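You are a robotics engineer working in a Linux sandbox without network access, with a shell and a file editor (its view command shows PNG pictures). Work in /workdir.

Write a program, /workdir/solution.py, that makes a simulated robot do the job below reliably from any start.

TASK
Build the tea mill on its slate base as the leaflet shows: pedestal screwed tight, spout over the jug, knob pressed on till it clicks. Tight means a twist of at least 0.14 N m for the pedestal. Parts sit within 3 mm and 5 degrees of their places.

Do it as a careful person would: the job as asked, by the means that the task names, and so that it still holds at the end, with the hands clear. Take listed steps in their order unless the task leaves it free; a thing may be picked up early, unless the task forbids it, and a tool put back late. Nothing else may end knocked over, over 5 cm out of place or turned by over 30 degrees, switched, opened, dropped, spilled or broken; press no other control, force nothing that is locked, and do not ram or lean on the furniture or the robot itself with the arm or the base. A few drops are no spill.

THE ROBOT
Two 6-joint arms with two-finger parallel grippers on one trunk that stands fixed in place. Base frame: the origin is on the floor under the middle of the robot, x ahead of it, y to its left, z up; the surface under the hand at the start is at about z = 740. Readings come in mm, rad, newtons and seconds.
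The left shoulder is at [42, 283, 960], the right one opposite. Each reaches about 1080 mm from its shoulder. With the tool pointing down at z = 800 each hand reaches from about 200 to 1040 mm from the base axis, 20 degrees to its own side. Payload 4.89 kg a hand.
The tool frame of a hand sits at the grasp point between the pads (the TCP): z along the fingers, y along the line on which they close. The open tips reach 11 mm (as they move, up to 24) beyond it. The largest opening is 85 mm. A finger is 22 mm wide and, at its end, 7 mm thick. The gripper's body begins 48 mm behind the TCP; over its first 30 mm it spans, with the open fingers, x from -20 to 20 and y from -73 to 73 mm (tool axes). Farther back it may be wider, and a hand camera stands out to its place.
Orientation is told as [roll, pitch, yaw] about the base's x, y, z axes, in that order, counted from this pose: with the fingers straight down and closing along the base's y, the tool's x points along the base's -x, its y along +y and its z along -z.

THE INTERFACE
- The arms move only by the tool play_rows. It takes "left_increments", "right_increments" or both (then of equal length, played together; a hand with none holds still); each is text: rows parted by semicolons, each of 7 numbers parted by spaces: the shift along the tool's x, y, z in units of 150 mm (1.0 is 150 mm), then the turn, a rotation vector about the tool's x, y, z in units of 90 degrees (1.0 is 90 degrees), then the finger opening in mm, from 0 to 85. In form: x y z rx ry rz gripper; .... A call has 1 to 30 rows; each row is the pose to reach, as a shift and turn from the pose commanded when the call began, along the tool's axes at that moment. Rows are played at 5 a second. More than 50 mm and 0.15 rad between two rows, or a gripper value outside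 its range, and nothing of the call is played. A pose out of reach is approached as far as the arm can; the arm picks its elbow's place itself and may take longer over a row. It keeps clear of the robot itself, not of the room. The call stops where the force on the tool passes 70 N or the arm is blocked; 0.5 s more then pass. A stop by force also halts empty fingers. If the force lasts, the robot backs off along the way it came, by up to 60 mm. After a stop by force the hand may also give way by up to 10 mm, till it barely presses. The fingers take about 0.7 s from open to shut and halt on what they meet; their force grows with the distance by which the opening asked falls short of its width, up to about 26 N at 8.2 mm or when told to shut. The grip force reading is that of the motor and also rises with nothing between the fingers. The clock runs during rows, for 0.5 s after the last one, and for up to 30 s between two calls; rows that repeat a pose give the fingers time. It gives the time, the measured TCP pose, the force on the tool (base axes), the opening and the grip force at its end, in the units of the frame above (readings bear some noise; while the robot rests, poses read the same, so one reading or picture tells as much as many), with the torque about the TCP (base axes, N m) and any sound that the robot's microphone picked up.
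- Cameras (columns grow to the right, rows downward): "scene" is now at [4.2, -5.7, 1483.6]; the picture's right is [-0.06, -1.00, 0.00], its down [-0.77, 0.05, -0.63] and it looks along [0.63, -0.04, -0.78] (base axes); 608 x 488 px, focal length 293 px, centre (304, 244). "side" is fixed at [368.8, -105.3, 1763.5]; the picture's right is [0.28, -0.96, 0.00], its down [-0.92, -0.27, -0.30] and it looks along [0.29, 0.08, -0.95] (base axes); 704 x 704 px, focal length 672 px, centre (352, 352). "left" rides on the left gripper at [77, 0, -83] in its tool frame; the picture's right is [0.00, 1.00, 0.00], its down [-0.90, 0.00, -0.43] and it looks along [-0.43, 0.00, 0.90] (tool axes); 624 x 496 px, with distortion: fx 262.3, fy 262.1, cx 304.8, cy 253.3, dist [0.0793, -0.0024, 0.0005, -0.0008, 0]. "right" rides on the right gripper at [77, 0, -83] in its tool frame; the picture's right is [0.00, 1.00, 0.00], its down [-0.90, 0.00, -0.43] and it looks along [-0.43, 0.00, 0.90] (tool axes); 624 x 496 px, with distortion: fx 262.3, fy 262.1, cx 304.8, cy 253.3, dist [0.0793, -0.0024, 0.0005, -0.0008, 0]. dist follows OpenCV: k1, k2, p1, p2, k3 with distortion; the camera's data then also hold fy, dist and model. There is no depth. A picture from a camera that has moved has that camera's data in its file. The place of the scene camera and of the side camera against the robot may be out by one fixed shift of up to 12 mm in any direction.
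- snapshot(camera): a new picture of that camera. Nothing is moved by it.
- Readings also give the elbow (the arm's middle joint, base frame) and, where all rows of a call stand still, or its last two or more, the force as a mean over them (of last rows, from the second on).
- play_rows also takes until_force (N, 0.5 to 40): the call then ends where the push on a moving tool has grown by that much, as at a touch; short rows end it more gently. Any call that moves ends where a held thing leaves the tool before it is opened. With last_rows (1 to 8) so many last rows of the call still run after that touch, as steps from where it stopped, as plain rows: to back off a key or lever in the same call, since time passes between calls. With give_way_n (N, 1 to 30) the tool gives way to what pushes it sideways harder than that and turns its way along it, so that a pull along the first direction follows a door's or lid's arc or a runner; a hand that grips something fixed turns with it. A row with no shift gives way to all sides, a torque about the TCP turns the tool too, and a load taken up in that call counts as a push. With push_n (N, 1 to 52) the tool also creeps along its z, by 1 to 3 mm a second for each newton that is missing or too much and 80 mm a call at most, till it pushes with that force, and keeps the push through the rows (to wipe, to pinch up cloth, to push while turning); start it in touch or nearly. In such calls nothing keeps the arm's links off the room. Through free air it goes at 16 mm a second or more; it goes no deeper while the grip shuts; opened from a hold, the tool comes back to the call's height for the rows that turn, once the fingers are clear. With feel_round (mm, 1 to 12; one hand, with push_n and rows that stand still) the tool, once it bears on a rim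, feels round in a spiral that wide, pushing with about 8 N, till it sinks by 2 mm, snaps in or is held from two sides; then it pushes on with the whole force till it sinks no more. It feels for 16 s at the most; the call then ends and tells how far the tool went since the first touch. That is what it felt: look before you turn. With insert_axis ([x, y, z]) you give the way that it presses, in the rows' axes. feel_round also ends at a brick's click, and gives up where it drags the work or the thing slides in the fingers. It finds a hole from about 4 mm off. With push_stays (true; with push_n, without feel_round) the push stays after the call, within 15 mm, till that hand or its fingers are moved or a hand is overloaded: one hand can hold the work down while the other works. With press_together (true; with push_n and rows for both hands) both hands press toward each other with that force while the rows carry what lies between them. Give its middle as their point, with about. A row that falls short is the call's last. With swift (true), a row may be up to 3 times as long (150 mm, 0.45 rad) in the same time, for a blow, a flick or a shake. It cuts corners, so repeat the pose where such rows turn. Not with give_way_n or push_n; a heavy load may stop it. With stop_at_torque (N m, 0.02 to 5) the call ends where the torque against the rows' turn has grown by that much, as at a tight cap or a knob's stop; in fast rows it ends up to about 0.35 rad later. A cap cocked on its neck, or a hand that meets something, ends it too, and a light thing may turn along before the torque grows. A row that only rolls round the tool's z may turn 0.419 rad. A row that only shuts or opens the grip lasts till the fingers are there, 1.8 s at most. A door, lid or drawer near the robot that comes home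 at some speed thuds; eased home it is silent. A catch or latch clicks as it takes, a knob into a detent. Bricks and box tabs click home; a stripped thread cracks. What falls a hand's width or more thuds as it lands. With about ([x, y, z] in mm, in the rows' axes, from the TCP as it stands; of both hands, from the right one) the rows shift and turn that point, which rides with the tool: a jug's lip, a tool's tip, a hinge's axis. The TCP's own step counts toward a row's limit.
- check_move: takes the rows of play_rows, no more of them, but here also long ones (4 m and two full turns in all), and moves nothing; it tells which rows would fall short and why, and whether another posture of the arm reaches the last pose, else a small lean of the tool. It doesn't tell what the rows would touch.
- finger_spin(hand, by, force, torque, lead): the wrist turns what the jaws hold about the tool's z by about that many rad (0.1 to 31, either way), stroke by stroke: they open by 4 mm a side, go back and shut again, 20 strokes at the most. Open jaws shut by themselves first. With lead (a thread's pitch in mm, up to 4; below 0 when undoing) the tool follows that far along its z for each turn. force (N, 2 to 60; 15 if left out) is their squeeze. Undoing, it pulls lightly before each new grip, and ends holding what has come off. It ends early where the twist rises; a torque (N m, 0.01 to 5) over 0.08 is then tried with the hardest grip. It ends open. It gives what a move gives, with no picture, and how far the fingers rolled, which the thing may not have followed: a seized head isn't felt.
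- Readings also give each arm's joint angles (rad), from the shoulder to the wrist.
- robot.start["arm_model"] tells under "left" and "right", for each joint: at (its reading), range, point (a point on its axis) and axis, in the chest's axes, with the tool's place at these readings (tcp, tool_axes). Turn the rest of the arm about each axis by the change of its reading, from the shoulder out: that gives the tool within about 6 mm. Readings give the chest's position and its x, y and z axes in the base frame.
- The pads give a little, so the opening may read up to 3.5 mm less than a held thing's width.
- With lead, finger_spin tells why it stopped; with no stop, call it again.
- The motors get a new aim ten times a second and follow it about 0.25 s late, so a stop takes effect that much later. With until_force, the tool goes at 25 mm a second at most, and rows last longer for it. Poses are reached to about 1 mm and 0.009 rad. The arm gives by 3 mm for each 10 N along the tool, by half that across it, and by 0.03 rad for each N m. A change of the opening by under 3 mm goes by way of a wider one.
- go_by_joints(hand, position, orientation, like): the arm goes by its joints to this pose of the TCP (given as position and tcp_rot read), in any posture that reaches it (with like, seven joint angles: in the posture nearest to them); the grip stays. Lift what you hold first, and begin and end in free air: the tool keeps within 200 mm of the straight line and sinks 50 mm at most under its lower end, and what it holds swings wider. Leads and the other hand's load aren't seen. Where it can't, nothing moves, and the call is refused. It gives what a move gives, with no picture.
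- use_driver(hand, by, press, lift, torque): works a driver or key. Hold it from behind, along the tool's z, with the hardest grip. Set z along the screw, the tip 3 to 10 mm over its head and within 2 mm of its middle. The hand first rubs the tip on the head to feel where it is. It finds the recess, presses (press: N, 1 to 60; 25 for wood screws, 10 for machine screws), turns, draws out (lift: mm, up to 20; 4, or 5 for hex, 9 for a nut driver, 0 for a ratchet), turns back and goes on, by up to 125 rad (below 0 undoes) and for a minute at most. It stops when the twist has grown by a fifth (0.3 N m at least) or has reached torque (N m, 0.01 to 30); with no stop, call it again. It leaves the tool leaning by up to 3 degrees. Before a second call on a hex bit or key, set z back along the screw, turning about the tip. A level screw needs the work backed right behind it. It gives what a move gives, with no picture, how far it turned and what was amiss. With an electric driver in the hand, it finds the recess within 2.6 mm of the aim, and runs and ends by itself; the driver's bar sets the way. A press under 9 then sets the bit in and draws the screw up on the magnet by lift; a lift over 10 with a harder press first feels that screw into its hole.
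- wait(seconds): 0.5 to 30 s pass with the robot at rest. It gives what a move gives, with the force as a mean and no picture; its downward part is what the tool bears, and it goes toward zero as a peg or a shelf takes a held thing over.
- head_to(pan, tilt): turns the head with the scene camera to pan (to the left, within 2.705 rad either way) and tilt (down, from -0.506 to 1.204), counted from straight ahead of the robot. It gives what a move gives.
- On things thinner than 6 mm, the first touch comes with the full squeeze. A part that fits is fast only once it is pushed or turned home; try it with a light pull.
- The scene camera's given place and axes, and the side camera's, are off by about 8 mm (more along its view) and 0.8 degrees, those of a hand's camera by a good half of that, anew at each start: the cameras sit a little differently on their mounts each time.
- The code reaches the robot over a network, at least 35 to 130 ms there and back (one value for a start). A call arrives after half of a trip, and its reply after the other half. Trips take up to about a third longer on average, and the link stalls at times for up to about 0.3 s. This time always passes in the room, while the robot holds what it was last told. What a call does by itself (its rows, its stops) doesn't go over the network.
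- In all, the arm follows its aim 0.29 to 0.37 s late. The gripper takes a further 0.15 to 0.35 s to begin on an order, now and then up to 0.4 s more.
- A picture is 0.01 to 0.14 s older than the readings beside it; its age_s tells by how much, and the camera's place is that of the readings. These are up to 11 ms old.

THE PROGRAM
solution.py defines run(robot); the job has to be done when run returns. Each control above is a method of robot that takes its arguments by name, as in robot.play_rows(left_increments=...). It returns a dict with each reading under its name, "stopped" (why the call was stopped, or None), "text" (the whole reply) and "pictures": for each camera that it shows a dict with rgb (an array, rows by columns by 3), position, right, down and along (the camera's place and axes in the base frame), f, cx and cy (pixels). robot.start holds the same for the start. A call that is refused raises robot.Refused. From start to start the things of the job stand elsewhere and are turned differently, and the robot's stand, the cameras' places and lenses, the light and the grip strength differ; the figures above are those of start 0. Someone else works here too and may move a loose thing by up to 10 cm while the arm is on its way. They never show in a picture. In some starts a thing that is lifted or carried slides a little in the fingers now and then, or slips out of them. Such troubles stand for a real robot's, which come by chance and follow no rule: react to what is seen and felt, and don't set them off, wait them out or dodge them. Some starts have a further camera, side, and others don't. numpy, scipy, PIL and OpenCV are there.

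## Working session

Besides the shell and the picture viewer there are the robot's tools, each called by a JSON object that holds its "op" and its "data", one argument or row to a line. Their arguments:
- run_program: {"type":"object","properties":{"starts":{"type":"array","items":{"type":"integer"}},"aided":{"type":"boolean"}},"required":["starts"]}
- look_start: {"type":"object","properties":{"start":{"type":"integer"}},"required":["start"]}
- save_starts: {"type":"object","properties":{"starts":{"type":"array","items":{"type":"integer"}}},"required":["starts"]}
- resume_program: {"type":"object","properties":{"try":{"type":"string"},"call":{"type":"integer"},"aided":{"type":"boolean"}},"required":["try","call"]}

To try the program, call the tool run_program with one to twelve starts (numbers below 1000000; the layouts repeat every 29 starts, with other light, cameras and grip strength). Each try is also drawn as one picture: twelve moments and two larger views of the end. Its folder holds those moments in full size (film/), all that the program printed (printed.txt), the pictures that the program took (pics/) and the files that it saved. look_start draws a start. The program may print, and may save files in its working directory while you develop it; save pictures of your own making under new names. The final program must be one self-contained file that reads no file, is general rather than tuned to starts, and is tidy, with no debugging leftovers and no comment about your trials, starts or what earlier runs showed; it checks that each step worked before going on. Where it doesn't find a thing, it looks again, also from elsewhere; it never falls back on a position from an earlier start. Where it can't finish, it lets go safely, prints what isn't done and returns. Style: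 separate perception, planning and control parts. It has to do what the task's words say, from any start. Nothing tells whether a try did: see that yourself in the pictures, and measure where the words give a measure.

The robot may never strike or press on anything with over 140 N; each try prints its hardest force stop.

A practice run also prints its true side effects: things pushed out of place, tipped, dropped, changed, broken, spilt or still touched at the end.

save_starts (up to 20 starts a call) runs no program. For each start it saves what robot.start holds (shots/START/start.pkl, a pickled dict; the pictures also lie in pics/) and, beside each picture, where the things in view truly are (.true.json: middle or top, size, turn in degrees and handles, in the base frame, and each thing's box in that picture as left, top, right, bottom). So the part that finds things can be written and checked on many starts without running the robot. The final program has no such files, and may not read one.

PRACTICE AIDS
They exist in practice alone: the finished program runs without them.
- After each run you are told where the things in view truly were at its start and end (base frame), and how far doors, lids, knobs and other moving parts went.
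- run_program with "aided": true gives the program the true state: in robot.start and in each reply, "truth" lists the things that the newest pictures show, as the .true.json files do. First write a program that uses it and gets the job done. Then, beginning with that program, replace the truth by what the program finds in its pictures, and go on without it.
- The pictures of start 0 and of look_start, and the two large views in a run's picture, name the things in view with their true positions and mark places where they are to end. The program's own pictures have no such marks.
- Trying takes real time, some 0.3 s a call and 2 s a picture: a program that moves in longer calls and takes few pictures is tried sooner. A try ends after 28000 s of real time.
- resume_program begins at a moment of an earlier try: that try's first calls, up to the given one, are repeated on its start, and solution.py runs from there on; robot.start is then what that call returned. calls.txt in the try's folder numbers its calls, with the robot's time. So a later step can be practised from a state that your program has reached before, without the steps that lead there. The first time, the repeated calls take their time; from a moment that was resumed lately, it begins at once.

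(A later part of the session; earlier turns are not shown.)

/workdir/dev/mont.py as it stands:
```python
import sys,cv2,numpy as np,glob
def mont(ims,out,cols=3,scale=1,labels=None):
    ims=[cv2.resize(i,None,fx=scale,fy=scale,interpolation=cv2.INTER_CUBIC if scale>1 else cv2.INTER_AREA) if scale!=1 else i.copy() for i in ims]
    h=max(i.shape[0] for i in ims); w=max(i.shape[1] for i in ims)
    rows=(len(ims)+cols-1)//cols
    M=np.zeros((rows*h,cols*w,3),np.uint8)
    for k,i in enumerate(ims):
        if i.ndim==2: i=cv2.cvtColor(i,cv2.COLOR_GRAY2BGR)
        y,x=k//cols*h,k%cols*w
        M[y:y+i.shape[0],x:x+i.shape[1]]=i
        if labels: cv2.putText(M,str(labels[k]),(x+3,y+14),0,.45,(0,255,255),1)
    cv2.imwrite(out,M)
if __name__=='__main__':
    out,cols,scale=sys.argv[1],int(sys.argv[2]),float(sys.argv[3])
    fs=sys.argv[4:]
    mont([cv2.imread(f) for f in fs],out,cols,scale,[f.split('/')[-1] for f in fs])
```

```bash
cd /workdir && cat src/d_search.py; cat dev/tail.py dev/R.py dev/S.py
```

```text
# =============================================================================
# Perception: searching the table for things
# =============================================================================

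CELL = 4.0
LEVELS = np.arange(3.0, 62.0, 6.0)
TABLE_MARGIN = 24.0
LIKELY, SURE = 0.45, 0.62          # qualities at which a part counts as found, and as found beyond doubt

# A part may stand, lean on a board's edge, lie or be upside down:
# (tilt, directions searched, directions fitted).
RESTS = ((0.0, 1, 1), (0.28, 8, 8), (1.5, 16, 4), (2.88, 6, 2), (np.pi, 1, 1))


def square(centre, reach):
    """The area within this reach of a point."""
    return centre[:2] - reach, centre[:2] + reach


class ColourMap:
    """The colours that the pictures show, on average, at the cells of a grid over the table.

    `area` is (low corner, high corner); `floor` gives the height at points (x, y),
    and the grid has a layer at each of `levels` above it.
    """

    def __init__(self, pictures, area, floor, levels=(0.0,), obstacles=()):
        ticks = [np.arange(low, high, CELL) for low, high in zip(*area)]
        self.cells = np.stack(np.meshgrid(*ticks, indexing="ij"), -1)
        self.floor = ndimage.uniform_filter(floor(self.cells) + np.zeros(self.cells.shape[:2]), 5)
        points = np.empty((len(levels), *self.floor.shape, 3), np.float32)
        points[..., :2], points[..., 2] = self.cells, self.floor + np.reshape(levels, (-1, 1, 1))
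        sums = np.zeros((*points.shape[:3], len(COLOURS)), np.float32)
        for picture in pictures:
            pixels = picture.project(points)
            inside = picture.frames(pixels, 1)
            column, row = np.round(pixels[inside]).astype(int).T
            sums[inside] += picture.colours[row, column] * picture.free_pixels(obstacles)[row, column, None]
        self._shares = sums / np.maximum(sums.sum(-1, keepdims=True), 1)

    def share(self, *colours):
        """How much of these colours, or of those taken for them, each cell shows."""
        return self._shares @ KINSHIP[[COLOURS.index(colour) for colour in colours]].max(0)


def stencil_grid(reach):
    ticks = np.arange(-np.ceil(reach / CELL) - 3, np.ceil(reach / CELL) + 4) * CELL
    return np.stack(np.meshgrid(ticks, ticks, [0.0], indexing="ij"), -1)[:, :, 0]


def stencil(inside):
    """Weights that reward a colour within a body (layers of cells) and punish it round about."""
    footprint = inside.any(0)
    around = ndimage.binary_dilation(footprint, iterations=3) & ~ndimage.binary_dilation(footprint)
    around = around & inside.any((1, 2))[:, None, None]
    return (inside / inside.sum() - around / around.sum()).astype(np.float32)


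def correlate(share, weights):
    return sum(cv2.filter2D(layer, -1, kernel, borderType=cv2.BORDER_CONSTANT)
               for layer, kernel in zip(share, weights) if kernel.any())


def peaks(scores, count, apart, allowed=True):
    """The best places in a stack of score maps; for each, (map, row, column) from the best map down."""
    scores = np.array(scores) * allowed
    best, reach = scores.max(0), int(apart / CELL)
    for _ in range(count):
        row, column = np.unravel_index(best.argmax(), best.shape)
        if best[row, column] < 0.1:
            return
        low = max(row - reach, 0), max(column - reach, 0)
        window = np.s_[low[0]:row + reach + 1, low[1]:column + reach + 1]
        near = scores[(..., *window)]
        yield [(index, *np.add(low, np.unravel_index(near[index].argmax(), near[index].shape)))
               for index in np.argsort(-near.max((1, 2)))]
        best[window] = 0


def find_rectangles(seen, colour, size, count, allowed=True):
    """Poses of the likeliest rectangles of this colour in a flat colour map, best first."""
    grid, yaws = stencil_grid(norm(size) / 2), np.linspace(-np.pi / 2, np.pi / 2, 60, endpoint=False)
    share = seen.share(colour)
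    scores = [correlate(share, stencil((np.abs(grid @ turn(UP * yaw))[None, ..., :2] < np.divide(size, 2)).all(-1)))
              for yaw in yaws]
    return [level_pose(*seen.cells[row, column], seen.floor[row, column], yaws[index])
            for (index, row, column), *_ in peaks(scores, count, 80, allowed)]


def best_of(things):
    return max(things, key=lambda thing: thing.quality, default=None)


def showing(thing, pictures, count=4):
    """The nearest of the pictures that have a thing's middle in view."""
    pictures = [picture for picture in pictures if picture.shows(thing.middle[None])[0]]
    return sorted(pictures, key=lambda picture: norm(picture.pose.origin - thing.middle))[:count]


def find_slate(shape, pictures, area, table):
    """The slate (whose shape may take in what stands on it), or None."""
    seen = ColourMap(pictures, area, lambda cells: table + SLATE_TOP)
    slate = best_of(fit(Thing(shape, top @ level_pose(z=-SLATE_TOP, yaw=yaw)), pictures, SLIDING, ROUGH)
                    for top in find_rectangles(seen, "slate", 2 * SLATE.body.high[:2], 2) for yaw in (0, np.pi))
    return slate if slate and slate.likeness > 0.5 else None


def find_boards(pictures, area, table):
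    """The boards that parts lie on."""
    seen = ColourMap(pictures, area, lambda cells: table + BOARD_TOP)
    boards = [fit(Thing(BOARD, top @ level_pose(z=-BOARD_TOP)), pictures, SLIDING)
              for top in find_rectangles(seen, "wood", 2 * BOARD.body.high[:2], 2)]
    return [board for board in boards if board.likeness > 0.45]


def find_boss(boards, pictures, obstacles):
    """The wooden boss that stands on one of the boards, or None."""
    return best_of(fit(Thing(BOSS, board.pose @ level_pose(offset, 0, BOARD_TOP)), pictures,
                       (1, 1, 1e-2, 1e-4, 1e-4, 1), NARROW, obstacles)
                   for board in boards for offset in (BOSS_OFFSET, -BOSS_OFFSET))


def table_cells(seen):
    """The cells of a flat colour map that lie well within the table's outline."""
    bare = ndimage.binary_opening(seen.share("table")[0] > 0.7, iterations=4)
    cells = np.zeros(bare.shape, np.uint8)
    if bare.any():
        cv2.fillConvexPoly(cells, cv2.convexHull(np.argwhere(bare)[:, ::-1].astype(np.int32)), 1)
    return ndimage.binary_erosion(cells, iterations=int(TABLE_MARGIN / CELL))


def find_leaflet(pictures, area, table):
    """The leaflet, by the white hem on which it stands, or None."""
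    seen = ColourMap(pictures, area, lambda cells: table)
    leaflet = best_of(fit(Thing(LEAFLET, hem @ level_pose(x=-12)), pictures, SLIDING, ROUGH)
                      for hem in find_rectangles(seen, "grey", (24, 420), 3, table_cells(seen)))
    return leaflet if leaflet and leaflet.quality > 0.3 else None


@lru_cache(maxsize=None)
def attitudes(shape):
    """The ways in which a part may rest: (tilt, pose over a spot on the floor, stencil)."""
    body = shape.body
    grid = stencil_grid(np.hypot(body.radius, body.height / 2)) + UP * LEVELS[:, None, None, None]
    rests = []
    for tilt, count, _ in RESTS:
        for way in circle(count):
            axes = turn(heading(way) * tilt)
            lowest = (body.surface[0] @ axes[2]).min() + (BOARD_TOP / 2 if 0 < tilt < 1 else 0)
            pose = Pose(-axes[:, 2] * [1, 1, 0] * body.height / 2 - UP * lowest, axes)
            rests.append((tilt, pose, stencil(body.encloses(pose.inward(grid)))))
    return rests


def overlap(thing, other):
    """Whether two parts would be inside each other."""
    return isinstance(other.shape.body, Lathe) and any(
        outer.shape.body.encloses(outer.pose.inward(inner.points)).mean() > 0.12
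        for inner, outer in ((thing, other), (other, thing)))


def shaken(thing, pictures, obstacles=()):
    """A fitted part, fitted again from poses round about for as long as that fits better."""
    height = UP * thing.shape.body.height / 2
    nudges = [Pose(shift * 2.5) for shift in (*heading(circle(4)), UP, -UP)]
    nudges += [Pose(height, turn(axis * 0.18)) @ Pose(-height) for axis in heading(circle(4))]
    while thing.support < 0.75:
        better = best_of(fit(thing.at(thing.pose @ nudge), pictures, FREE, (3,) + NARROW, obstacles)
                         for nudge in nudges)
        if better.quality < thing.quality + 0.02:
            break
        thing = better
    return thing


def with_spout(dish, pictures, obstacles=()):
    """The dish, turned about its axis to where the pictures show its spout."""
    spout, bowl = Shape("spout", DISH.pieces[1:]), Thing(shape_of("bowl", DISH.body), dish.pose)
    poses = [dish.pose @ level_pose(yaw=yaw) for yaw in circle(60)]
    likeness = [colour_likeness(Thing(spout, pose), pictures, (bowl, *obstacles)) for pose in poses]
    best = ndimage.uniform_filter1d(likeness, 3, mode="wrap").argmax()
    return fit(Thing(DISH, poses[best]), pictures, FREE, (3,) + NARROW, obstacles)


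def fit_at_peak(shape, place, seen, pictures, obstacles):
    """The best fit of a part at one place of a colour map, over the ways it may rest; or None."""
    body, rests = Shape(shape.name, shape.pieces[:1]), attitudes(shape)
    fits = []
    for tilt, _, tries in RESTS:
        for index, row, column in [rest for rest in place if rests[rest[0]][0] == tilt][:tries]:
            spot = np.r_[seen.cells[row, column], seen.floor[row, column]]
            guess = Thing(body, rests[index][1].shifted(spot))
            views = showing(guess, pictures)
            if len(views) > 1:
                thing = fit(guess, views, (10, 10, 10, 0.3, 0.3, 0.3), (6,) + WIDE, obstacles)
                if abs(thing.points[:, 2].min() - spot[2]) < BOARD_TOP + 2:
                    fits.append(thing)
        if fits and best_of(fits).quality > SURE + 0.1:
            break
    thing = max(fits, key=lambda thing: thing.quality * thing.edges ** 0.2, default=None)
    views = showing(thing, pictures) if thing else []
    if not views or thing.quality < 0.3:
        return None
    thing = shaken(thing, views, obstacles)
    return with_spout(thing, views, obstacles) if shape is DISH else replace(thing, shape=shape)


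def find_part(shape, seen, allowed, pictures, others):
    """A part of this shape at the allowed cells of a colour map that is none of the others; or None."""
    share = seen.share(*{COLOURS[index] for index in shape.surface[2]})
    for other in others:
        if isinstance(other.shape.body, Lathe) and other.shape is not BOSS:
            allowed = allowed & (norm(seen.cells - other.middle[:2]) > other.shape.body.radius + CELL)
    scores = [correlate(share, weights) for _, _, weights in attitudes(shape)]
    found = []
    for place in peaks(scores, 6, shape.body.radius, allowed):
        thing = fit_at_peak(shape, place, seen, pictures, others)
        if thing and thing.quality > LIKELY and not any(overlap(thing, other) for other in others):
            found.append(thing)
            if thing.quality > SURE:
                break
    return best_of(found)




# ---- dev logging ----
import pickle as _pk, time as _tm, functools as _ft
np.set_printoptions(precision=2, suppress=True, linewidth=200)
_KEY={'pedestal':PEDESTAL,'serving jug':JUG,'sipping cup':CUP,'spout dish':DISH,'blue seal ring':RING,'valve core':CORE,'brewing pot':POT,'steel strainer':STRAINER,'brewing pot lid':LID,'wooden knob':KNOB,'slate base':SLATE}
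_ST={'n':0,'clock':0,'truth':None,'log':[],'f':None}
def _say(*a):
    print(f"[{_ST['n']} {_ST['clock']:.0f}s]",*a,file=_ST['f'],flush=True)
def _desc(t):
    if t is None: return 'None'
    s=f"{t.shape.name} {t.middle.round(1)} foot {t.pose.origin[2]:.1f} tilt {np.degrees(t.pose.tilt):.1f} yaw {np.degrees(t.pose.yaw):.1f} s {t.support:.2f} l {t.likeness:.2f}"
    tt=[x for x in _ST['truth'] or [] if _KEY.get(x['name']) is t.shape]
    if tt:
        c=t.middle+(11*t.pose.axes[:,0] if t.shape is DISH else 0)
        x=min(tt,key=lambda x:norm(c-x['centre'])); s+=f" | err {(c-x['centre']).round(1)} tilt {x['tilt']} yaw {x['yaw']}"
    return s
class _Proxy:
    def __init__(s,r): s._r=r; s.start=r.start; s.Refused=r.Refused
    def __getattr__(s,name):
        def call(**k):
            try: r=getattr(s._r,name)(**k)
            except s._r.Refused as e:
                _ST['n']+=1; _ST['log'].append((name,k,('refused',str(e)))); _say('REFUSED',e); raise
            _ST['n']+=1; _ST['clock']=r.get('clock',_ST['clock'])
            if name=='snapshot' and r.get('truth'): _ST['truth']=r['truth']
            q=dict(r); q['pictures']={c:{a:b for a,b in p.items() if a!='rgb'} for c,p in (r.get('pictures') or {}).items()}
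            _ST['log'].append((name,k,q))
            ex=[l for l in r['text'].split('\n') if l.startswith(('heard','fingers rolled','the right tool','the left tool'))]
            if r.get('stopped') or ex or 'push_n' in k:
                h='left' if 'left_increments' in k or k.get('hand')=='left' else 'right'
                _say('   ',name,{a:b for a,b in k.items() if 'incr' not in a},(r['stopped'] or '')[:110],ex,r[h+'_position'],'F',r[h+'_wrist_force'],'gap',r[h+'_finger_gap'])
            return r
        return call
def _wrap(cls,name,after=None,before=None):
    f=getattr(cls,name)
    @_ft.wraps(f)
    def g(s,*a,**k):
        if before: _say(before(s,*a))
        r=f(s,*a,**k)
        if after: _say(after(s,r,*a))
        return r
    setattr(cls,name,g)
_wrap(Scene,'search',after=lambda s,r,parts,*a:'search\n'+'\n'.join('      '+p.name+': '+_desc(s.loose.get(p)) for p in parts))
_wrap(Scene,'calibrate',after=lambda s,r,cams,*a:f'table {s.table:.2f} boards {len(s.boards)} leaflet {s.leaflet is not None} '+_desc(s.slate)+' '+str([c.error*[1,1,1,1e3,1e3,1e3] for c in cams]))
_wrap(Scene,'refit',after=lambda s,r,p,pics:f'  refit {r} '+_desc(s.loose.get(p)))
_wrap(Scene,'lose',after=lambda s,r,p,pl:f'  LOSE {p.name} {pl}')
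_wrap(Scene,'track_slate',after=lambda s,r,pics:f'  slate {r} {s.slate.pose.origin} {np.degrees(s.slate.pose.yaw):.2f}')
_wrap(Scene,'refit_built',after=lambda s,r,p,pics:'  base '+_desc(r))
_mis=Scene.misfit
def _cs(s,part,pictures,_f=Scene.check_seated):
    got=[]
    Scene.misfit=lambda s,p,t:(got.append((_mis(s,p,t),t)),got[-1][0])[1]
    r=_f(s,part,pictures); Scene.misfit=_mis
    _say('  CHECK',r,np.array(got[-1][0])*[1,1,57.3] if got else '',_desc(got[-1][1]) if got else '')
    return r
Scene.check_seated=_cs
_wrap(Builder,'handle',before=lambda s,p:'HANDLE '+p.name)
_wrap(Builder,'set_down',before=lambda s,p:'SET DOWN '+p.name)
_wrap(Builder,'look_round',before=lambda s,p:'LOOK ROUND '+p.name)
_wrap(Builder,'take_hold',after=lambda s,g,p:f'  held by {s.hand.side} cost {g.cost:.2f} gap {s.hand.gap} at {s.hand.held.pose.origin} axis {s.hand.held.pose.axis}')
_wrap(Builder,'aim',after=lambda s,g,p:f'  aimed {g.origin} off {s.hand.pose.origin-g.origin}')
_wrap(Builder,'fasten',before=lambda s,p:f'  FASTEN foot off {s.hand.load.pose.origin-s.scene.seat(p).origin if s.hand.held else None}')
_ih=in_hand
def in_hand(held,pic):
    r=_ih(held,pic)
    _say('  in hand',None if r is None else f'{(r.pose.origin-held.pose.origin)} dtilt {np.degrees(np.arccos(min(1,r.pose.axis@held.pose.axis))):.1f} gap {pic.boxes[0,0,1]*2:.1f} '+_desc(r.at(pic.tool@r.pose)))
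    return r
_print=print
def print(*a,**k):
    if 'file' not in k: _say('PRINT',*a)
    _print(*a,**k)
_run=run
def run(robot,logname='log.txt',dump=True):
    _ST['f']=open(logname,'w'); t0=_tm.process_time()
    try: _run(_Proxy(robot))
    finally:
        _say('cpu',round(_tm.process_time()-t0))
        st=dict(robot.start); st.pop('pictures',None)
        if dump: _pk.dump((st,_ST['log']),open('replies.pkl','wb'))
"replay of recorded runs"
from S import *
import os
class Refused(Exception): pass
class End(BaseException): pass
class Fake:
    Refused=Refused
    def __init__(s,d,stop=None):
        s.d=d; s.start,s.log=pickle.load(open(d+'/replies.pkl','rb')); s.n=0; s.stop=stop
        fs=sorted((f for f in glob.glob(d+'/pics/*.png') if not os.path.basename(f).startswith('000_')),key=lambda f:int(os.path.basename(f).split('_')[0]))
        s.files=dict(zip([n for n,l in enumerate(s.log,1) if l[0]=='snapshot'],fs))
    def reply(s,n):
        name,k,r=s.log[n-1]
        if isinstance(r,tuple): raise Refused(r[1])
        r=dict(r); r['pictures']={c:dict(p,rgb=cv2.imread(s.files[n])[...,::-1].copy()) for c,p in r['pictures'].items()}
        return r
    def __getattr__(s,name):
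        def call(**k):
            if s.n==s.stop or s.n>=len(s.log): raise End
            s.n+=1
            assert s.log[s.n-1][0]==name,(s.n,name,s.log[s.n-1][0])
            return s.reply(s.n)
        return call
def rundir(s,r='*'): return sorted(glob.glob(f'/workdir/runs/{r}_start{s}/replies.pkl'))[-1][:-12]
def pictures_of(d,cams,ns=None):
    "pictures by call number"
    f=Fake(d); out={}; last={h:f.start for h in cams}
    for n,(name,k,r) in enumerate(f.log,1):
        if isinstance(r,tuple): continue
        if name=='snapshot':
            h=k['camera']
            if ns is None or n in ns:
                q=last[h]; a=q[h+'_tcp_rot']
                out[n]=Picture(f.reply(n)['pictures'][h],cams[h],Pose(np.array(q[h+'_position'],float),tool_axes(a[2],a[1],a[0])),q[h+'_finger_gap']); out[n].truth=r.get('truth')
        else:
            for h in cams: last[h]=r
    return out
_OBJ={k:v for k,v in globals().items() if isinstance(v,Shape)}; _OBJ.update({'part'+p.name:p for p in PARTS})
_ID={id(v):k for k,v in _OBJ.items()}
class _P(pickle.Pickler):
    def persistent_id(s,o): return _ID.get(id(o))
class _U(pickle.Unpickler):
    def persistent_load(s,k): return _OBJ[k]
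def save(o,f): _P(open(f,'wb')).dump(o)
def load(f): return _U(open(f,'rb')).load()
PART={p.name:p for p in PARTS}
def surveyed(d,search=False,fresh=False):
    "scene and cameras after the first survey of a run"
    f='/workdir/tmp/sv_'+os.path.basename(d)+'.pkl'
    if os.path.exists(f) and not fresh: return load(f)
    cams={'left':Camera(),'right':Camera()}; P=list(pictures_of(d,cams,range(52)).values()); sv=P[:12]
    for c in cams.values(): c.balance([p for p in sv if p.camera is c])
    sc=Scene(); sc.lay_out(sv); S=[(sc.slate,sv)]
    for v in (P[12:16],P[16:20]): S.append((find_slate(SLATE,v,square(sc.slate.middle,260),740.),v))
    sc.calibrate(list(cams.values()),S,sv); sc.map_table(sv)
    if search: sc.search(PARTS,sv)
    save((sc,cams),f); return sc,cams
"dev access to the source pieces"
import glob,pickle,sys,time,json
from mont import mont
for _f in sorted(glob.glob('/workdir/src/[a-z]_*.py')): exec(compile(open(_f).read(),_f,'exec'))
np.set_printoptions(precision=3,suppress=True,linewidth=200)
gam=lambda x:(255*(x/255.)**.7).astype(np.uint8)
KEY={'pedestal':PEDESTAL,'serving jug':JUG,'sipping cup':CUP,'spout dish':DISH,'blue seal ring':RING,'valve core':CORE,'brewing pot':POT,'steel strainer':STRAINER,'brewing pot lid':LID,'wooden knob':KNOB}
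def pic_of(l,cams):
    r=l[4]; gap=l[5] if len(l)>5 and np.isscalar(l[5]) else 85
    return Picture(l[2],cams[l[1]],Pose(np.array(l[3],float),tool_axes(r[2],r[1],r[0])),gap)
def true_slate(T):
    t=[t for t in T if t['name']=='slate base'][0]
    return Thing(SLATE,level_pose(t['centre'][0],t['centre'][1],740,np.radians(t['yaw'])))
def overlay(things,pic,half=None,size=300,obstacles=(),centre=None):
    pts=[visible_edges(t,pic,obstacles)[1] for t in things]
    q=np.concatenate(pts) if len(pts) else np.zeros((0,2))
    if len(q)==0: q=pic.size[None]/2
    c=(q.max(0)+q.min(0))/2 if centre is None else centre; half=half or (np.ptp(q,axis=0).max()*.6+5)
    s=size/(2*half); M=np.array([[-s,0,size/2+s*c[0]],[0,-s,size/2+s*c[1]]])
    im=gam(cv2.warpAffine(pic.rgb[...,::-1].copy(),M,(size,size),flags=cv2.INTER_CUBIC))
    for k,p in enumerate(pts):
        for u in p@M[:,:2].T+M[:,2]: cv2.circle(im,(int(u[0]*8),int(u[1]*8)),7,[(0,255,0),(0,255,255),(255,0,255)][k%3],-1,cv2.LINE_AA,3)
    return im
def whole(things,pic,obstacles=()):
    im=gam(pic.rgb[...,::-1].copy())
    for k,t in enumerate(things):
        for u in visible_edges(t,pic,obstacles)[1]: cv2.circle(im,(int(u[0]*8),int(u[1]*8)),5,[(0,255,0),(0,255,255),(255,0,255)][k%3],-1,cv2.LINE_AA,3)
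    return im
def desc(t): return 'None' if t is None else f"{t.shape.name} {t.middle.round(1)} foot {t.pose.origin[2]:.1f} tilt {np.degrees(t.pose.tilt):.1f} yaw {np.degrees(t.pose.yaw):.1f} s {t.support:.2f} l {t.likeness:.2f}"
PAL=np.array([(0,120,0),(160,80,80),(0,200,255),(0,120,160),(255,120,0),(0,0,255),(200,0,200),(150,255,150),(255,255,255)],np.float32)
def classes(p): return (p.colours@PAL).astype(np.uint8)
```

```bash
cd /workdir && cat src/a_head.py src/b_shapes.py
```

```text
"""Build the tea mill on its slate base, as its leaflet shows.

Order of the leaflet: pedestal (screwed on the stud), jug and cups, spout dish,
seal ring and valve core, pot, strainer, lid, knob (pressed on).

The file has these parts, each using only the ones before it:
geometry, catalogue of shapes, perception, planning, control, and the job.
Lengths are in mm, angles in rad, forces in N.
"""
from dataclasses import dataclass, field, replace
from functools import cached_property, lru_cache

import cv2
import numpy as np
from scipy import ndimage
from scipy.spatial import cKDTree
from scipy.spatial.transform import Rotation


# =============================================================================
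# Geometry
# =============================================================================

UP = np.array([0.0, 0.0, 1.0])
TOOL_DOWN = np.diag([-1.0, 1.0, -1.0])


def norm(vectors):
    return np.linalg.norm(vectors, axis=-1)


def unit(vectors):
    vectors = np.asarray(vectors, float)
    return vectors / np.maximum(norm(vectors), 1e-9)[..., None]


def wrap(angle):
    return (angle + np.pi) % (2 * np.pi) - np.pi


def heading(angle):
    """Level unit vector(s) at the given angle(s) from the x axis."""
    return np.stack([np.cos(angle), np.sin(angle), np.zeros_like(angle, float)], -1)


def turn(vector):
    """Rotation matrix of a rotation vector."""
    return cv2.Rodrigues(np.asarray(vector, float))[0]


def turn_vector(matrix):
    return Rotation.from_matrix(matrix).as_rotvec()


def swing(source, target):
    """The shortest rotation that takes one unit vector to another."""
    axis = np.cross(source, target)
    angle = np.arctan2(norm(axis), np.dot(source, target))
    if norm(axis) < 1e-9:
        axis = np.cross(source, [0.6, 0.8, 0.0])
    return turn(unit(axis) * angle)


def tool_axes(yaw, pitch=0.0, roll=0.0):
    """Axes of a tool whose orientation is told as the robot tells it."""
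    return Rotation.from_euler("xyz", [roll, pitch, yaw]).as_matrix() @ TOOL_DOWN


@dataclass(frozen=True, eq=False)
class Pose:
    """A frame: its origin and its axes (columns) in the frame that holds it."""
    origin: np.ndarray = field(default_factory=lambda: np.zeros(3))
    axes: np.ndarray = field(default_factory=lambda: np.eye(3))

    def __matmul__(self, inner):
        return Pose(self.outward(inner.origin), self.axes @ inner.axes)

    def inverse(self):
        return Pose(-self.origin @ self.axes, self.axes.T)

    def outward(self, points):
        return np.asarray(points, float) @ self.axes.T + self.origin

    def inward(self, points):
        return (np.asarray(points, float) - self.origin) @ self.axes

    def shifted(self, shift):
        return Pose(self.origin + shift, self.axes)

    def twisted(self, twist):
        """Moved by a shift and a rotation vector, both in its own axes."""
        return self @ Pose(np.asarray(twist[:3], float), turn(twist[3:]))

    def twist_to(self, other):
        step = self.inverse() @ other
        return np.r_[step.origin, turn_vector(step.axes)]

    @property
    def axis(self):
        return self.axes[:, 2]

    @property
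    def tilt(self):
        return float(np.arccos(np.clip(self.axes[2, 2], -1, 1)))

    @property
    def yaw(self):
        return float(np.arctan2(self.axes[1, 0], self.axes[0, 0]))


def level_pose(x=0.0, y=0.0, z=0.0, yaw=0.0):
    return Pose(np.array([x, y, z], float), turn(UP * yaw))


def circle(count):
    """So many angles, evenly spread over a full turn."""
    return wrap(np.arange(count) * 2 * np.pi / count)


def crosses_boxes(points, eye, boxes):
    """Which lines from the points to the eye pass through one of the (low, high) boxes."""
    start = points[..., None, :]
    sight = eye - start + 1e-9
    low, high = (boxes[:, 0] - start) / sight, (boxes[:, 1] - start) / sight
    enter, leave = np.minimum(low, high).max(-1), np.maximum(low, high).min(-1)
    return ((leave > enter) & (leave > 0) & (enter < 1)).any(-1)


# =============================================================================
# Catalogue: the shapes of the things, each in its own frame (z up, foot at 0)
# =============================================================================

COLOURS = ("table", "slate", "wood", "cork", "blue", "clay", "brown", "glaze", "grey")


class Lathe:
    """A body of revolution.

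    The profile is a list of (radius, height) that runs outward along the
    underside, up the outside and back inward over the top. `lining` names the
    faces of another colour. Its outward corners show as edges, and so do the
    inward ones named in `creases`; or, if given, only those named in `drawn`.
    """
    CELL = 0.25
    MARGIN = 2.0

    def __init__(self, colour, profile, lining=None, creases=(), drawn=None):
        self.profile = np.array(profile, float)
        self.radius, self.height = self.profile.max(0)
        self._colours = [(lining or {}).get(face, colour) for face in range(len(profile))]
        self._steps = np.roll(self.profile, -1, 0) - self.profile
        self._normals = unit(self._steps[:, ::-1] * [1, -1])
        slant = np.arctan2(self._steps[:, 1], self._steps[:, 0])
        bend = wrap(slant - np.roll(slant, 1))
        corners = drawn or (*np.flatnonzero((self.profile[:, 0] > 0) & (bend > 0)), *creases)
        counts = [int(np.clip(2.0 * self.profile[corner, 0], 16, 56)) for corner in corners]
        self._corner = np.repeat(corners, counts)
        self._ray = heading(np.concatenate([circle(count) for count in counts]))
        self._sharp, self._outward = np.abs(bend[self._corner]) > 0.7, bend[self._corner] > 0
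        face, along = self._stations(3.0)
        outer = (self._normals[face, 0] > 0.1) & (self._steps[face, 1] > 2.5) & (drawn is None)
        self._side, self._side_at = face[outer], along[outer]
        self._solid = self._section()

    def _stations(self, spacing):
        """Points spread along the profile, and the faces that they lie on."""
        counts = np.ceil(norm(self._steps) / spacing).astype(int)
        face = np.repeat(np.arange(len(counts)), counts)
        share = np.concatenate([(np.arange(count) + 0.5) / count for count in counts])
        return face, self.profile[face] + share[:, None] * self._steps[face]

    def _section(self):
        """Bitmap of the half section, slightly thinned so that rays may graze it."""
        size = ((self.profile.max(0) + 2 * self.MARGIN) / self.CELL).astype(int)
        outline = np.where(self.profile[:, :1] > 0, self.profile, self.profile - [self.MARGIN, 0])
        section = np.zeros(size[::-1], np.uint8)
        cv2.fillPoly(section, [np.round((outline + self.MARGIN) / self.CELL).astype(np.int32)], 1)
        return cv2.erode(section, np.ones((4, 4), np.uint8), anchor=(2, 2)) > 0

    def _look_up(self, section, points):
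        rows, columns = section.shape
        column = ((np.hypot(points[..., 0], points[..., 1]) + self.MARGIN) / self.CELL).astype(int)
        row = ((points[..., 2] + self.MARGIN) / self.CELL).astype(int)
        return section[row.clip(0, rows - 1), column.clip(0, columns - 1)]

    def encloses(self, points):
        """Which points lie in the body or in its hollow."""
        return self._look_up(np.maximum.accumulate(self._solid[:, ::-1], 1)[:, ::-1], points)

    def hides(self, points, eye):
        """Which points the body hides from the eye."""
        middle = UP * self.height / 2
        reach = np.hypot(self.radius, self.height / 2)
        sight = unit(eye - points)
        along = ((middle - points) * sight).sum(1)
        half = np.sqrt(np.maximum(reach ** 2 - norm(middle - points) ** 2 + along ** 2, 0))
        near, far = np.maximum(along - half, 0.8), along + half
        crossing = np.flatnonzero(far > near)
        hidden = np.zeros(len(points), bool)
        if len(crossing):
            depth = np.linspace(near[crossing], far[crossing], int(reach) + 8, axis=1)
            path = points[crossing, None] + sight[crossing, None] * depth[..., None]
            hidden[crossing] = self._look_up(self._solid, path).any(1)
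        return hidden

    def edges(self, eye):
        """Points and directions of the outlines and creases that face the eye."""
        radius, height = self.profile[self._corner].T
        outward, upward = self._ray @ eye - radius, eye[2] - height
        facing = [self._normals[face, 0] * outward + self._normals[face, 1] * upward > 0
                  for face in (self._corner - 1, self._corner)]
        shown = np.where(facing[0] == facing[1], facing[0] & self._sharp, self._outward)
        points = [(self._ray * radius[:, None] + UP * height[:, None])[shown]]
        tangents = [(self._ray[:, [1, 0, 2]] * [-1, 1, 0])[shown]]
        (radius, height), (normal_r, normal_z) = self._side_at.T, self._normals[self._side].T
        cosine = ((normal_r * radius - normal_z * (eye[2] - height))
                  / (normal_r * (np.hypot(eye[0], eye[1]) + 1e-6)))
        grazed = np.abs(cosine) < 1
        for sign in (1, -1):
            ray = heading(np.arctan2(eye[1], eye[0]) + sign * np.arccos(cosine.clip(-1, 1)))
            points.append((ray * radius[:, None] + UP * height[:, None])[grazed])
            tangents.append((UP * normal_r[:, None] - ray * normal_z[:, None])[grazed])
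        return np.concatenate(points), np.concatenate(tangents)

    @cached_property
    def surface(self):
        """Points all over the body, with their normals and colours."""
        spacing = np.clip(self.radius / 6, 2.0, 4.0)
        face, along = self._stations(spacing)
        counts = np.ceil(2 * np.pi * along[:, 0] / spacing).astype(int)
        ray = heading(np.concatenate([circle(count) for count in counts if count]))
        face, along = np.repeat(face, counts), np.repeat(along, counts, 0)
        return (ray * along[:, :1] + UP * along[:, 1:],
                ray * self._normals[face, :1] + UP * self._normals[face, 1:],
                np.array([COLOURS.index(colour) for colour in self._colours])[face])


class Block:
    """A box between two corners. One that is not `opaque` has seats sunk into it."""

    def __init__(self, colour, low, high, spacing, opaque=True):
        self.low, self.high = np.array(low, float), np.array(high, float)
        self.opaque = opaque
        ticks = [np.linspace(a, b, 2 * int(np.ceil((b - a) / spacing)) + 1)[1::2] for a, b in zip(low, high)]
        ends = [((a, -1), (b, 1)) for a, b in zip(low, high)]
        eye, edges, faces = np.eye(3), [], []
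        for i, j, k in ((0, 1, 2), (1, 2, 0), (2, 0, 1)):
            for level, sign in ends[j]:
                edges += [(eye[i] * tick + eye[j] * level + eye[k] * other, eye[i], eye[j] * sign, eye[k] * way)
                          for tick in ticks[i] for other, way in ends[k]]
                faces += [(eye[i] * tick + eye[j] * level + eye[k] * other, eye[j] * sign)
                          for tick in ticks[i] for other in ticks[k]]
        self._points, self._tangents, *self._sides = np.array(edges).transpose(1, 0, 2)
        self.surface = (*np.array(faces).transpose(1, 0, 2), np.full(len(faces), COLOURS.index(colour)))

    def hides(self, points, eye):
        if not self.opaque:
            return np.zeros(len(points), bool)
        return crosses_boxes(points, eye, np.array([[self.low + 0.4, self.high - 0.4]]))

    def edges(self, eye):
        sight = unit(eye - self._points)
        shown = np.maximum(*((sight * side).sum(1) for side in self._sides)) > 0.05
        return self._points[shown], self._tangents[shown]


@dataclass(frozen=True, eq=False)
class Shape:
    """How a thing looks: its pieces, each with its pose; the first is its body."""
    name: str
    pieces: tuple

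    @property
    def body(self):
        return self.pieces[0][0]

    @property
    def round(self):
        return len(self.pieces) == 1 and isinstance(self.body, Lathe)

    @cached_property
    def surface(self):
        parts = [(pose.outward(piece.surface[0]), piece.surface[1] @ pose.axes.T, piece.surface[2])
                 for piece, pose in self.pieces]
        return tuple(map(np.concatenate, zip(*parts)))

    def hides(self, points, eye):
        return np.any([piece.hides(pose.inward(points), pose.inward(eye)) for piece, pose in self.pieces], 0)

    def edges(self, eye):
        """Points and directions of the edges that an eye at this place sees."""
        found = [(piece.edges(pose.inward(eye)), pose) for piece, pose in self.pieces]
        points = np.concatenate([pose.outward(edges[0]) for edges, pose in found])
        tangents = np.concatenate([edges[1] @ pose.axes.T for edges, pose in found])
        seen = ~self.hides(points, eye)
        return points[seen], tangents[seen]


def shape_of(name, *pieces):
    return Shape(name, tuple(piece if isinstance(piece, tuple) else (piece, Pose()) for piece in pieces))


def recess(centre, radius):
    """A cork-floored seat sunk into the slate."""
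    profile = [(0, SEAT_FLOOR - 2), (radius + 6, SEAT_FLOOR - 2), (radius + 6, SLATE_TOP), (radius, SLATE_TOP),
               (radius - 1.4, SEAT_FLOOR), (0, SEAT_FLOOR)]
    return Lathe("slate", profile, lining={4: "cork"}, drawn=(3, 4)), level_pose(*centre)


SLATE_TOP, SEAT_FLOOR, BOARD_TOP = 20.0, 16.0, 8.0
STUD_AT, JUG_AT, CUPS_AT = (-75.0, 12.0), (3.0, 12.0), ((88.0, 37.0), (88.0, -37.0))
BOSS_OFFSET = 50.0

SLATE = shape_of(
    "slate base", Block("slate", (-130, -75, 0), (130, 75, SLATE_TOP), 6, opaque=False),
    (Lathe("grey", [(0, 18), (4, 18), (4, 30.5), (3, 32), (0, 32)]), level_pose(*STUD_AT)),
    recess(JUG_AT, 22.3), *(recess(centre, 15.6) for centre in CUPS_AT))
BOARD = shape_of("board", Block("wood", (-95, -120, 0), (95, 120, BOARD_TOP), 6, opaque=False))
BOSS = shape_of("boss", Lathe("wood", [(5.5, 0), (11, 0), (11, 13), (5.5, 13)]))
LEAFLET = shape_of(
    "leaflet", (Block("grey", (0, -210, 0), (1.5, 210, 297), 12), Pose(axes=turn([0, 0.47, 0]))),
    Block("grey", (10, -205, 0), (193, 205, 1), 60))

PEDESTAL = shape_of("pedestal", Lathe("clay", [
    (0, 12), (4.2, 12), (4.2, 0), (23.8, 0), (24, 5), (17.7, 10), (17.6, 46), (21.7, 53), (21.9, 55.8),
    (7.7, 56), (7.8, 62.5), (0, 64)]))
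JUG = shape_of("jug", Lathe("glaze", [
    (0, 0), (20, 0), (20, 5), (26.4, 11.7), (28, 55.9), (24.8, 55.9), (24, 13), (14, 7), (0, 7)]))
CUP = shape_of("cup", Lathe("glaze", [
    (0, 0), (13.2, 0), (13.2, 5), (20.3, 11), (23.8, 21.8), (25, 35.9), (21.9, 35.9), (21, 22), (17, 12),
    (10, 8), (0, 8)]))
DISH = shape_of("spout dish", Lathe("clay", [
    (0, 0), (24, 0), (40.9, 9.2), (41.8, 22.2), (38.5, 22.2), (38, 13), (9.8, 13), (8.7, 30.9), (5.1, 30.9),
    (5, 18), (0, 18)], creases=(5, 6)),
    Block("clay", (42, 4.4, 10), (64, 7, 22), 2), Block("clay", (42, -7, 10), (64, -4.4, 22), 2))
RING = shape_of("seal ring", Lathe("blue", [(10.8, 0.2), (19.4, 0.3), (19.9, 8), (10.5, 8)]))
CORE = shape_of("valve core", Lathe("grey", [(0, 0), (3.2, 0), (3.5, 11), (7.6, 11), (7.8, 24.7), (0, 26)]))
POT = shape_of("pot", Lathe("clay", [
    (11.5, 0), (27, 0), (28.5, 3.8), (28.9, 57.6), (25.3, 57.6), (24.5, 8), (10.8, 6)],
    lining={4: "glaze", 5: "glaze"}))
STRAINER = shape_of("strainer", Lathe("grey", [
    (0, 0), (23.5, 0), (24, 22), (28.5, 21.8), (28.7, 30.8), (22.5, 30.8), (22, 2), (0, 2)]))
LID = shape_of("lid", Lathe("clay", [
    (0, 0), (20.8, 0), (21, 6), (28.5, 6), (28.8, 13.8), (4, 14), (3.8, 21.7), (0, 22)]))
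KNOB = shape_of("knob", Lathe("brown", [
    (0, 9), (4.2, 9), (4.2, 0), (9.0, 0), (10.35, 14.5), (7.25, 20), (0, 20)]))


@dataclass(frozen=True, eq=False)
class Thing:
    """A shape at a pose, and how the pictures bore that out.

    Of its `edges` (points in view) the share `support` was seen, and of its
    surface the share `likeness` had the right colour.
    """
    shape: Shape
    pose: Pose
    edges: int = 0
    support: float = 0.0
    likeness: float = 0.0

    def at(self, pose):
        return replace(self, pose=pose)

    @property
    def quality(self):
        return self.support * self.likeness

    @cached_property
    def points(self):
        return self.pose.outward(self.shape.surface[0])

    @cached_property
    def middle(self):
        if isinstance(self.shape.body, Lathe):
            return self.pose.outward(UP * self.shape.body.height / 2)
        return self.points.mean(0)

    @cached_property
    def reach(self):
        return float(norm(self.points - self.middle).max())

    def hides(self, points, eye):
        return self.shape.hides(self.pose.inward(points), self.pose.inward(eye))


def joined(first, others):
    """One thing made of several, in the frame of the first."""
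    pieces = [(piece, first.pose.inverse() @ thing.pose @ pose)
              for thing in (first, *others) for piece, pose in thing.shape.pieces]
    return Thing(Shape(first.shape.name, tuple(pieces)), first.pose)


@dataclass(frozen=True, eq=False)
class Part:
    """A part of the mill: where it goes and how it is taken."""
    name: str
    shape: Shape
    base: object        # the part that it goes on; None for the slate
    seat: tuple         # the place of its foot in the frame of that base
    entry: float        # how far above its seat it begins to mate
    width: float        # where the fingers take it when it stands,
    tips: float         # with their tips this far above its foot
    waist: tuple        # height and width at which they take it when it lies
    fastening: str = ""


def leaflet_steps():
    """The parts in the order in which the leaflet fits them."""
    pedestal = Part("pedestal", PEDESTAL, None, (*STUD_AT, SLATE_TOP), 12, 44, 42, (28, 35), "screw")
    jug = Part("jug", JUG, None, (*JUG_AT, SEAT_FLOOR), 4, 56, 36, (32, 55))
    cups = [Part(f"cup {number}", CUP, None, (*centre, SEAT_FLOOR), 4, 50, 21, (25, 49))
            for number, centre in enumerate(CUPS_AT, 1)]
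    dish = Part("spout dish", DISH, pedestal, (0, 0, 56), 8, 19, 14.5, (15, 84))
    ring = Part("seal ring", RING, dish, (0, 0, 13), 18, 40, 1.5, (4, 40))
    core = Part("valve core", CORE, dish, (0, 0, 20), 11, 16, 13.5, (18, 16))
    pot = Part("pot", POT, dish, (0, 0, 21), 25, 58, 35, (32, 58))
    strainer = Part("strainer", STRAINER, pot, (0, 0, 36), 22, 58, 23, (24, 58))
    lid = Part("lid", LID, strainer, (0, 0, 25), 6, 58, 7, (10, 58))
    knob = Part("knob", KNOB, lid, (0, 0, 14), 8, 20, 4, (12, 20), "snap")
    return (pedestal, jug, *cups, dish, ring, core, pot, strainer, lid, knob)


PARTS = leaflet_steps()
```

```bash
cd /workdir && ls runs/013_start66 runs/013_start59 && cat runs/013_start66/printed.txt | tail; tail -30 runs/013_start66/log.txt; tail -5 runs/013_start66/calls.txt | cut -c1-300; echo ----; cut -c1-260 runs/013_start59/log.txt | tail -70
```

```text
runs/013_start59:
calls.txt
film
film.png
log.txt
pics
printed.txt
replies.pkl
solution.py

runs/013_start66:
calls.txt
film
film.png
log.txt
pics
printed.txt
solution.py
[45 85s] table 740.52 boards 2 leaflet True slate base [586.7 -43.4 752.9] foot 740.5 tilt 0.0 yaw -90.0 s 0.38 l 0.84 | err [  1.7 -13.4  -3.1] tilt 0 yaw -90.0 [array([-0.49, -0.51,  3.32, -0.24, -1.45,  3.25]), array([-0.3 , -3.08, -3.88,  0.1 , -6.7 , -7.33])]
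41 79.4 s snapshot
42 81.2 s play_rows
43 81.3 s snapshot
44 85.0 s play_rows
45 85.0 s snapshot
----
[45 117s] table 740.36 boards 2 leaflet True slate base [ 536.9 -193.7  752.8] foot 740.4 tilt 0.0 yaw -90.0 s 0.32 l 0.83 | err [  1.9 -13.7  -3.2] tilt 0 yaw -90.0 [array([  0.57,  -4.38,  -3.38,  -7.84,   5.33, -11.76]), array([ 4.74, -3.53,  1.12, -7.42,  
[45 117s] search
      pedestal: pedestal [470.2 133.7 780.4] foot 748.4 tilt 0.0 yaw -0.0 s 0.83 l 0.96 | err [ 0.2 -0.3  0.4] tilt 0 yaw 90.0
      jug: jug [ 348.2 -304.8  768.3] foot 740.4 tilt 0.0 yaw 0.0 s 0.91 l 0.93 | err [0.2 0.2 0.3] tilt 0 yaw 150.0
      cup 1: cup [ 520.4 -403.3  766.3] foot 748.4 tilt 0.0 yaw 0.0 s 0.89 l 0.92 | err [ 0.4 -0.3  0.3] tilt 0 yaw 103.0
      cup 2: cup [ 678.7 -209.2  758.3] foot 740.4 tilt 0.0 yaw 0.0 s 0.87 l 0.89 | err [ 0.7 -0.2  0.3] tilt 0 yaw -92.0
      spout dish: spout dish [ 762.5 -543.7  755.8] foot 740.4 tilt 0.0 yaw -150.2 s 0.80 l 0.95 | err [ 0.9 -0.2  0.8] tilt 0 yaw -150.0
      seal ring: seal ring [361.   10.4 744.4] foot 740.4 tilt 0.0 yaw -0.0 s 0.91 l 0.99 | err [-0.   0.4  0.4] tilt 0 yaw -11.0
      valve core: valve core [675.  -87.8 753.4] foot 740.4 tilt 0.0 yaw 0.0 s 0.85 l 0.97 | err [-0.   0.2  0.4] tilt 0 yaw 84.0
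      pot: pot [792.  185.1 769.2] foot 740.4 tilt 0.0 yaw 0.0 s 0.84 l 0.84 | err [-0.   0.1  0.2] tilt 0 yaw 89.0
      strainer: strainer [ 364.  -198.9  755.8] foot 740.4 tilt 0.0 yaw 0.0 s 0.85 l 0.77 | err [-0.   0.1  0.8] tilt 0 yaw -50.0
      lid: lid [553.7 218.2 751.4] foot 740.4 tilt 0.0 yaw 0.0 s 0.77 l 0.98 | err [0.7 0.2 0.4] tilt 0 yaw 171.0
      knob: knob [ 608.9 -562.1  750.4] foot 740.4 tilt 0.0 yaw 0.2 s 0.82 l 0.75
[45 117s] HANDLE pedestal
[48 163s]   refit True pedestal [470.4 133.9 780.4] foot 748.4 tilt 0.0 yaw -0.0 s 0.80 l 0.97 | err [ 0.4 -0.1  0.4] tilt 0 yaw 90.0
[50 171s]   refit True pedestal [470.4 133.8 780.4] foot 748.4 tilt 0.0 yaw -0.0 s 0.82 l 0.98 | err [ 0.4 -0.2  0.4] tilt 0 yaw 90.0
[58 198s]   held by left cost 0.02 gap 43.5 at [-0.25  0.   64.44] axis [ 0. -0. -1.]
[61 211s]   in hand [-0.03 -0.36 -0.03] dtilt 0.1 gap 43.5 pedestal [540.1 -50.5 859.7] foot 827.7 tilt 0.3 yaw -22.4 s 0.75 l 0.93 | err [0.1 0.5 0.7] tilt 0 yaw 68.0
[61 211s]   slate True [ 535.21 -180.09  740.36] -89.81
[63 222s]   in hand [ 0.18  0.13 -0.04] dtilt 0.1 gap 43.5 pedestal [ 546.4 -106.   828.8] foot 796.8 tilt 0.3 yaw -22.4 s 0.76 l 0.94 | err [-0.6  0.   0.8] tilt 0 yaw 68.0
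[63 222s]   slate True [ 534.93 -180.07  740.36] -89.96
[65 232s]   aimed [ 546.84 -105.09  824.74] off [ 0.26  0.19 15.16]
[66 235s]     play_rows {'until_force': 4.0} stopped in row 6 (left hand): the force on the tool changed by as much as was asked; the commanded pose now li [] [546.7, -104.5, 829.9] F [0.6, 0.8, -2.1] gap 43.5
[67 237s]     play_rows {'push_n': 6}  [] [546.6, -104.5, 829.8] F [1.4, -0.5, 5.3] gap 43.5
[67 237s]   FASTEN foot off [-0.17  0.55  5.06]
[68 283s]     finger_spin {'hand': 'left', 'by': 12, 'force': 20, 'torque': 0.2, 'lead': np.float64(1.25)}  ['fingers rolled: 12.008'] [546.8, -104.8, 827.8] F [0.0, -0.5, -0.1] gap 64.9
[69 341s]     finger_spin {'hand': 'left', 'by': 12, 'force': 20, 'torque': 0.2, 'lead': np.float64(1.25)}  ['fingers rolled: 12.008'] [547.1, -104.5, 826.4] F [0.1, 0.0, 0.3] gap 64.9
[70 358s]     finger_spin {'hand': 'left', 'by': 12, 'force': 20, 'torque': 0.2, 'lead': np.float64(1.25)} the twist at the wrist rose to the torque asked for ['fingers rolled: 0.663'] [546.5, -104.4, 826.9] F [1.5, 0.0, 0.4] gap 64.9
[74 369s]   slate True [ 534.81 -180.01  740.36] -89.86
[74 369s]   CHECK True [0.55 0.43 0.2 ] pedestal [ 546.5 -104.6  792.8] foot 760.8 tilt 0.2 yaw -90.0 s 0.81 l 0.95 | err [-0.5  0.4  0.8] tilt 0 yaw 75.0
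[74 369s] HANDLE jug
[75 378s] PRINT jug: the arm didn't get there: it fell short
[75 378s] HANDLE jug
[76 381s] PRINT jug: the arm didn't get there: it fell short
[76 381s] HANDLE jug
[77 384s] PRINT jug: the arm didn't get there: it fell short
[77 384s] HANDLE jug
[78 387s] PRINT jug: the arm didn't get there: it fell short
[78 387s] HANDLE jug
[79 390s] PRINT jug: the arm didn't get there: it fell short
[79 390s] HANDLE jug
[80 393s] PRINT jug: the arm didn't get there: it fell short
[80 393s] HANDLE jug
[81 396s] PRINT jug: the arm didn't get there: it fell short
[81 396s] HANDLE jug
[82 399s] PRINT jug: the arm didn't get there: it fell short
[82 399s] PRINT The job isn't done: the jug couldn't be fitted.
[83 405s] PRINT Not fitted: jug, cup 1, cup 2, spout dish, seal ring, valve core, pot, strainer, lid, knob
[83 405s] cpu 148
```

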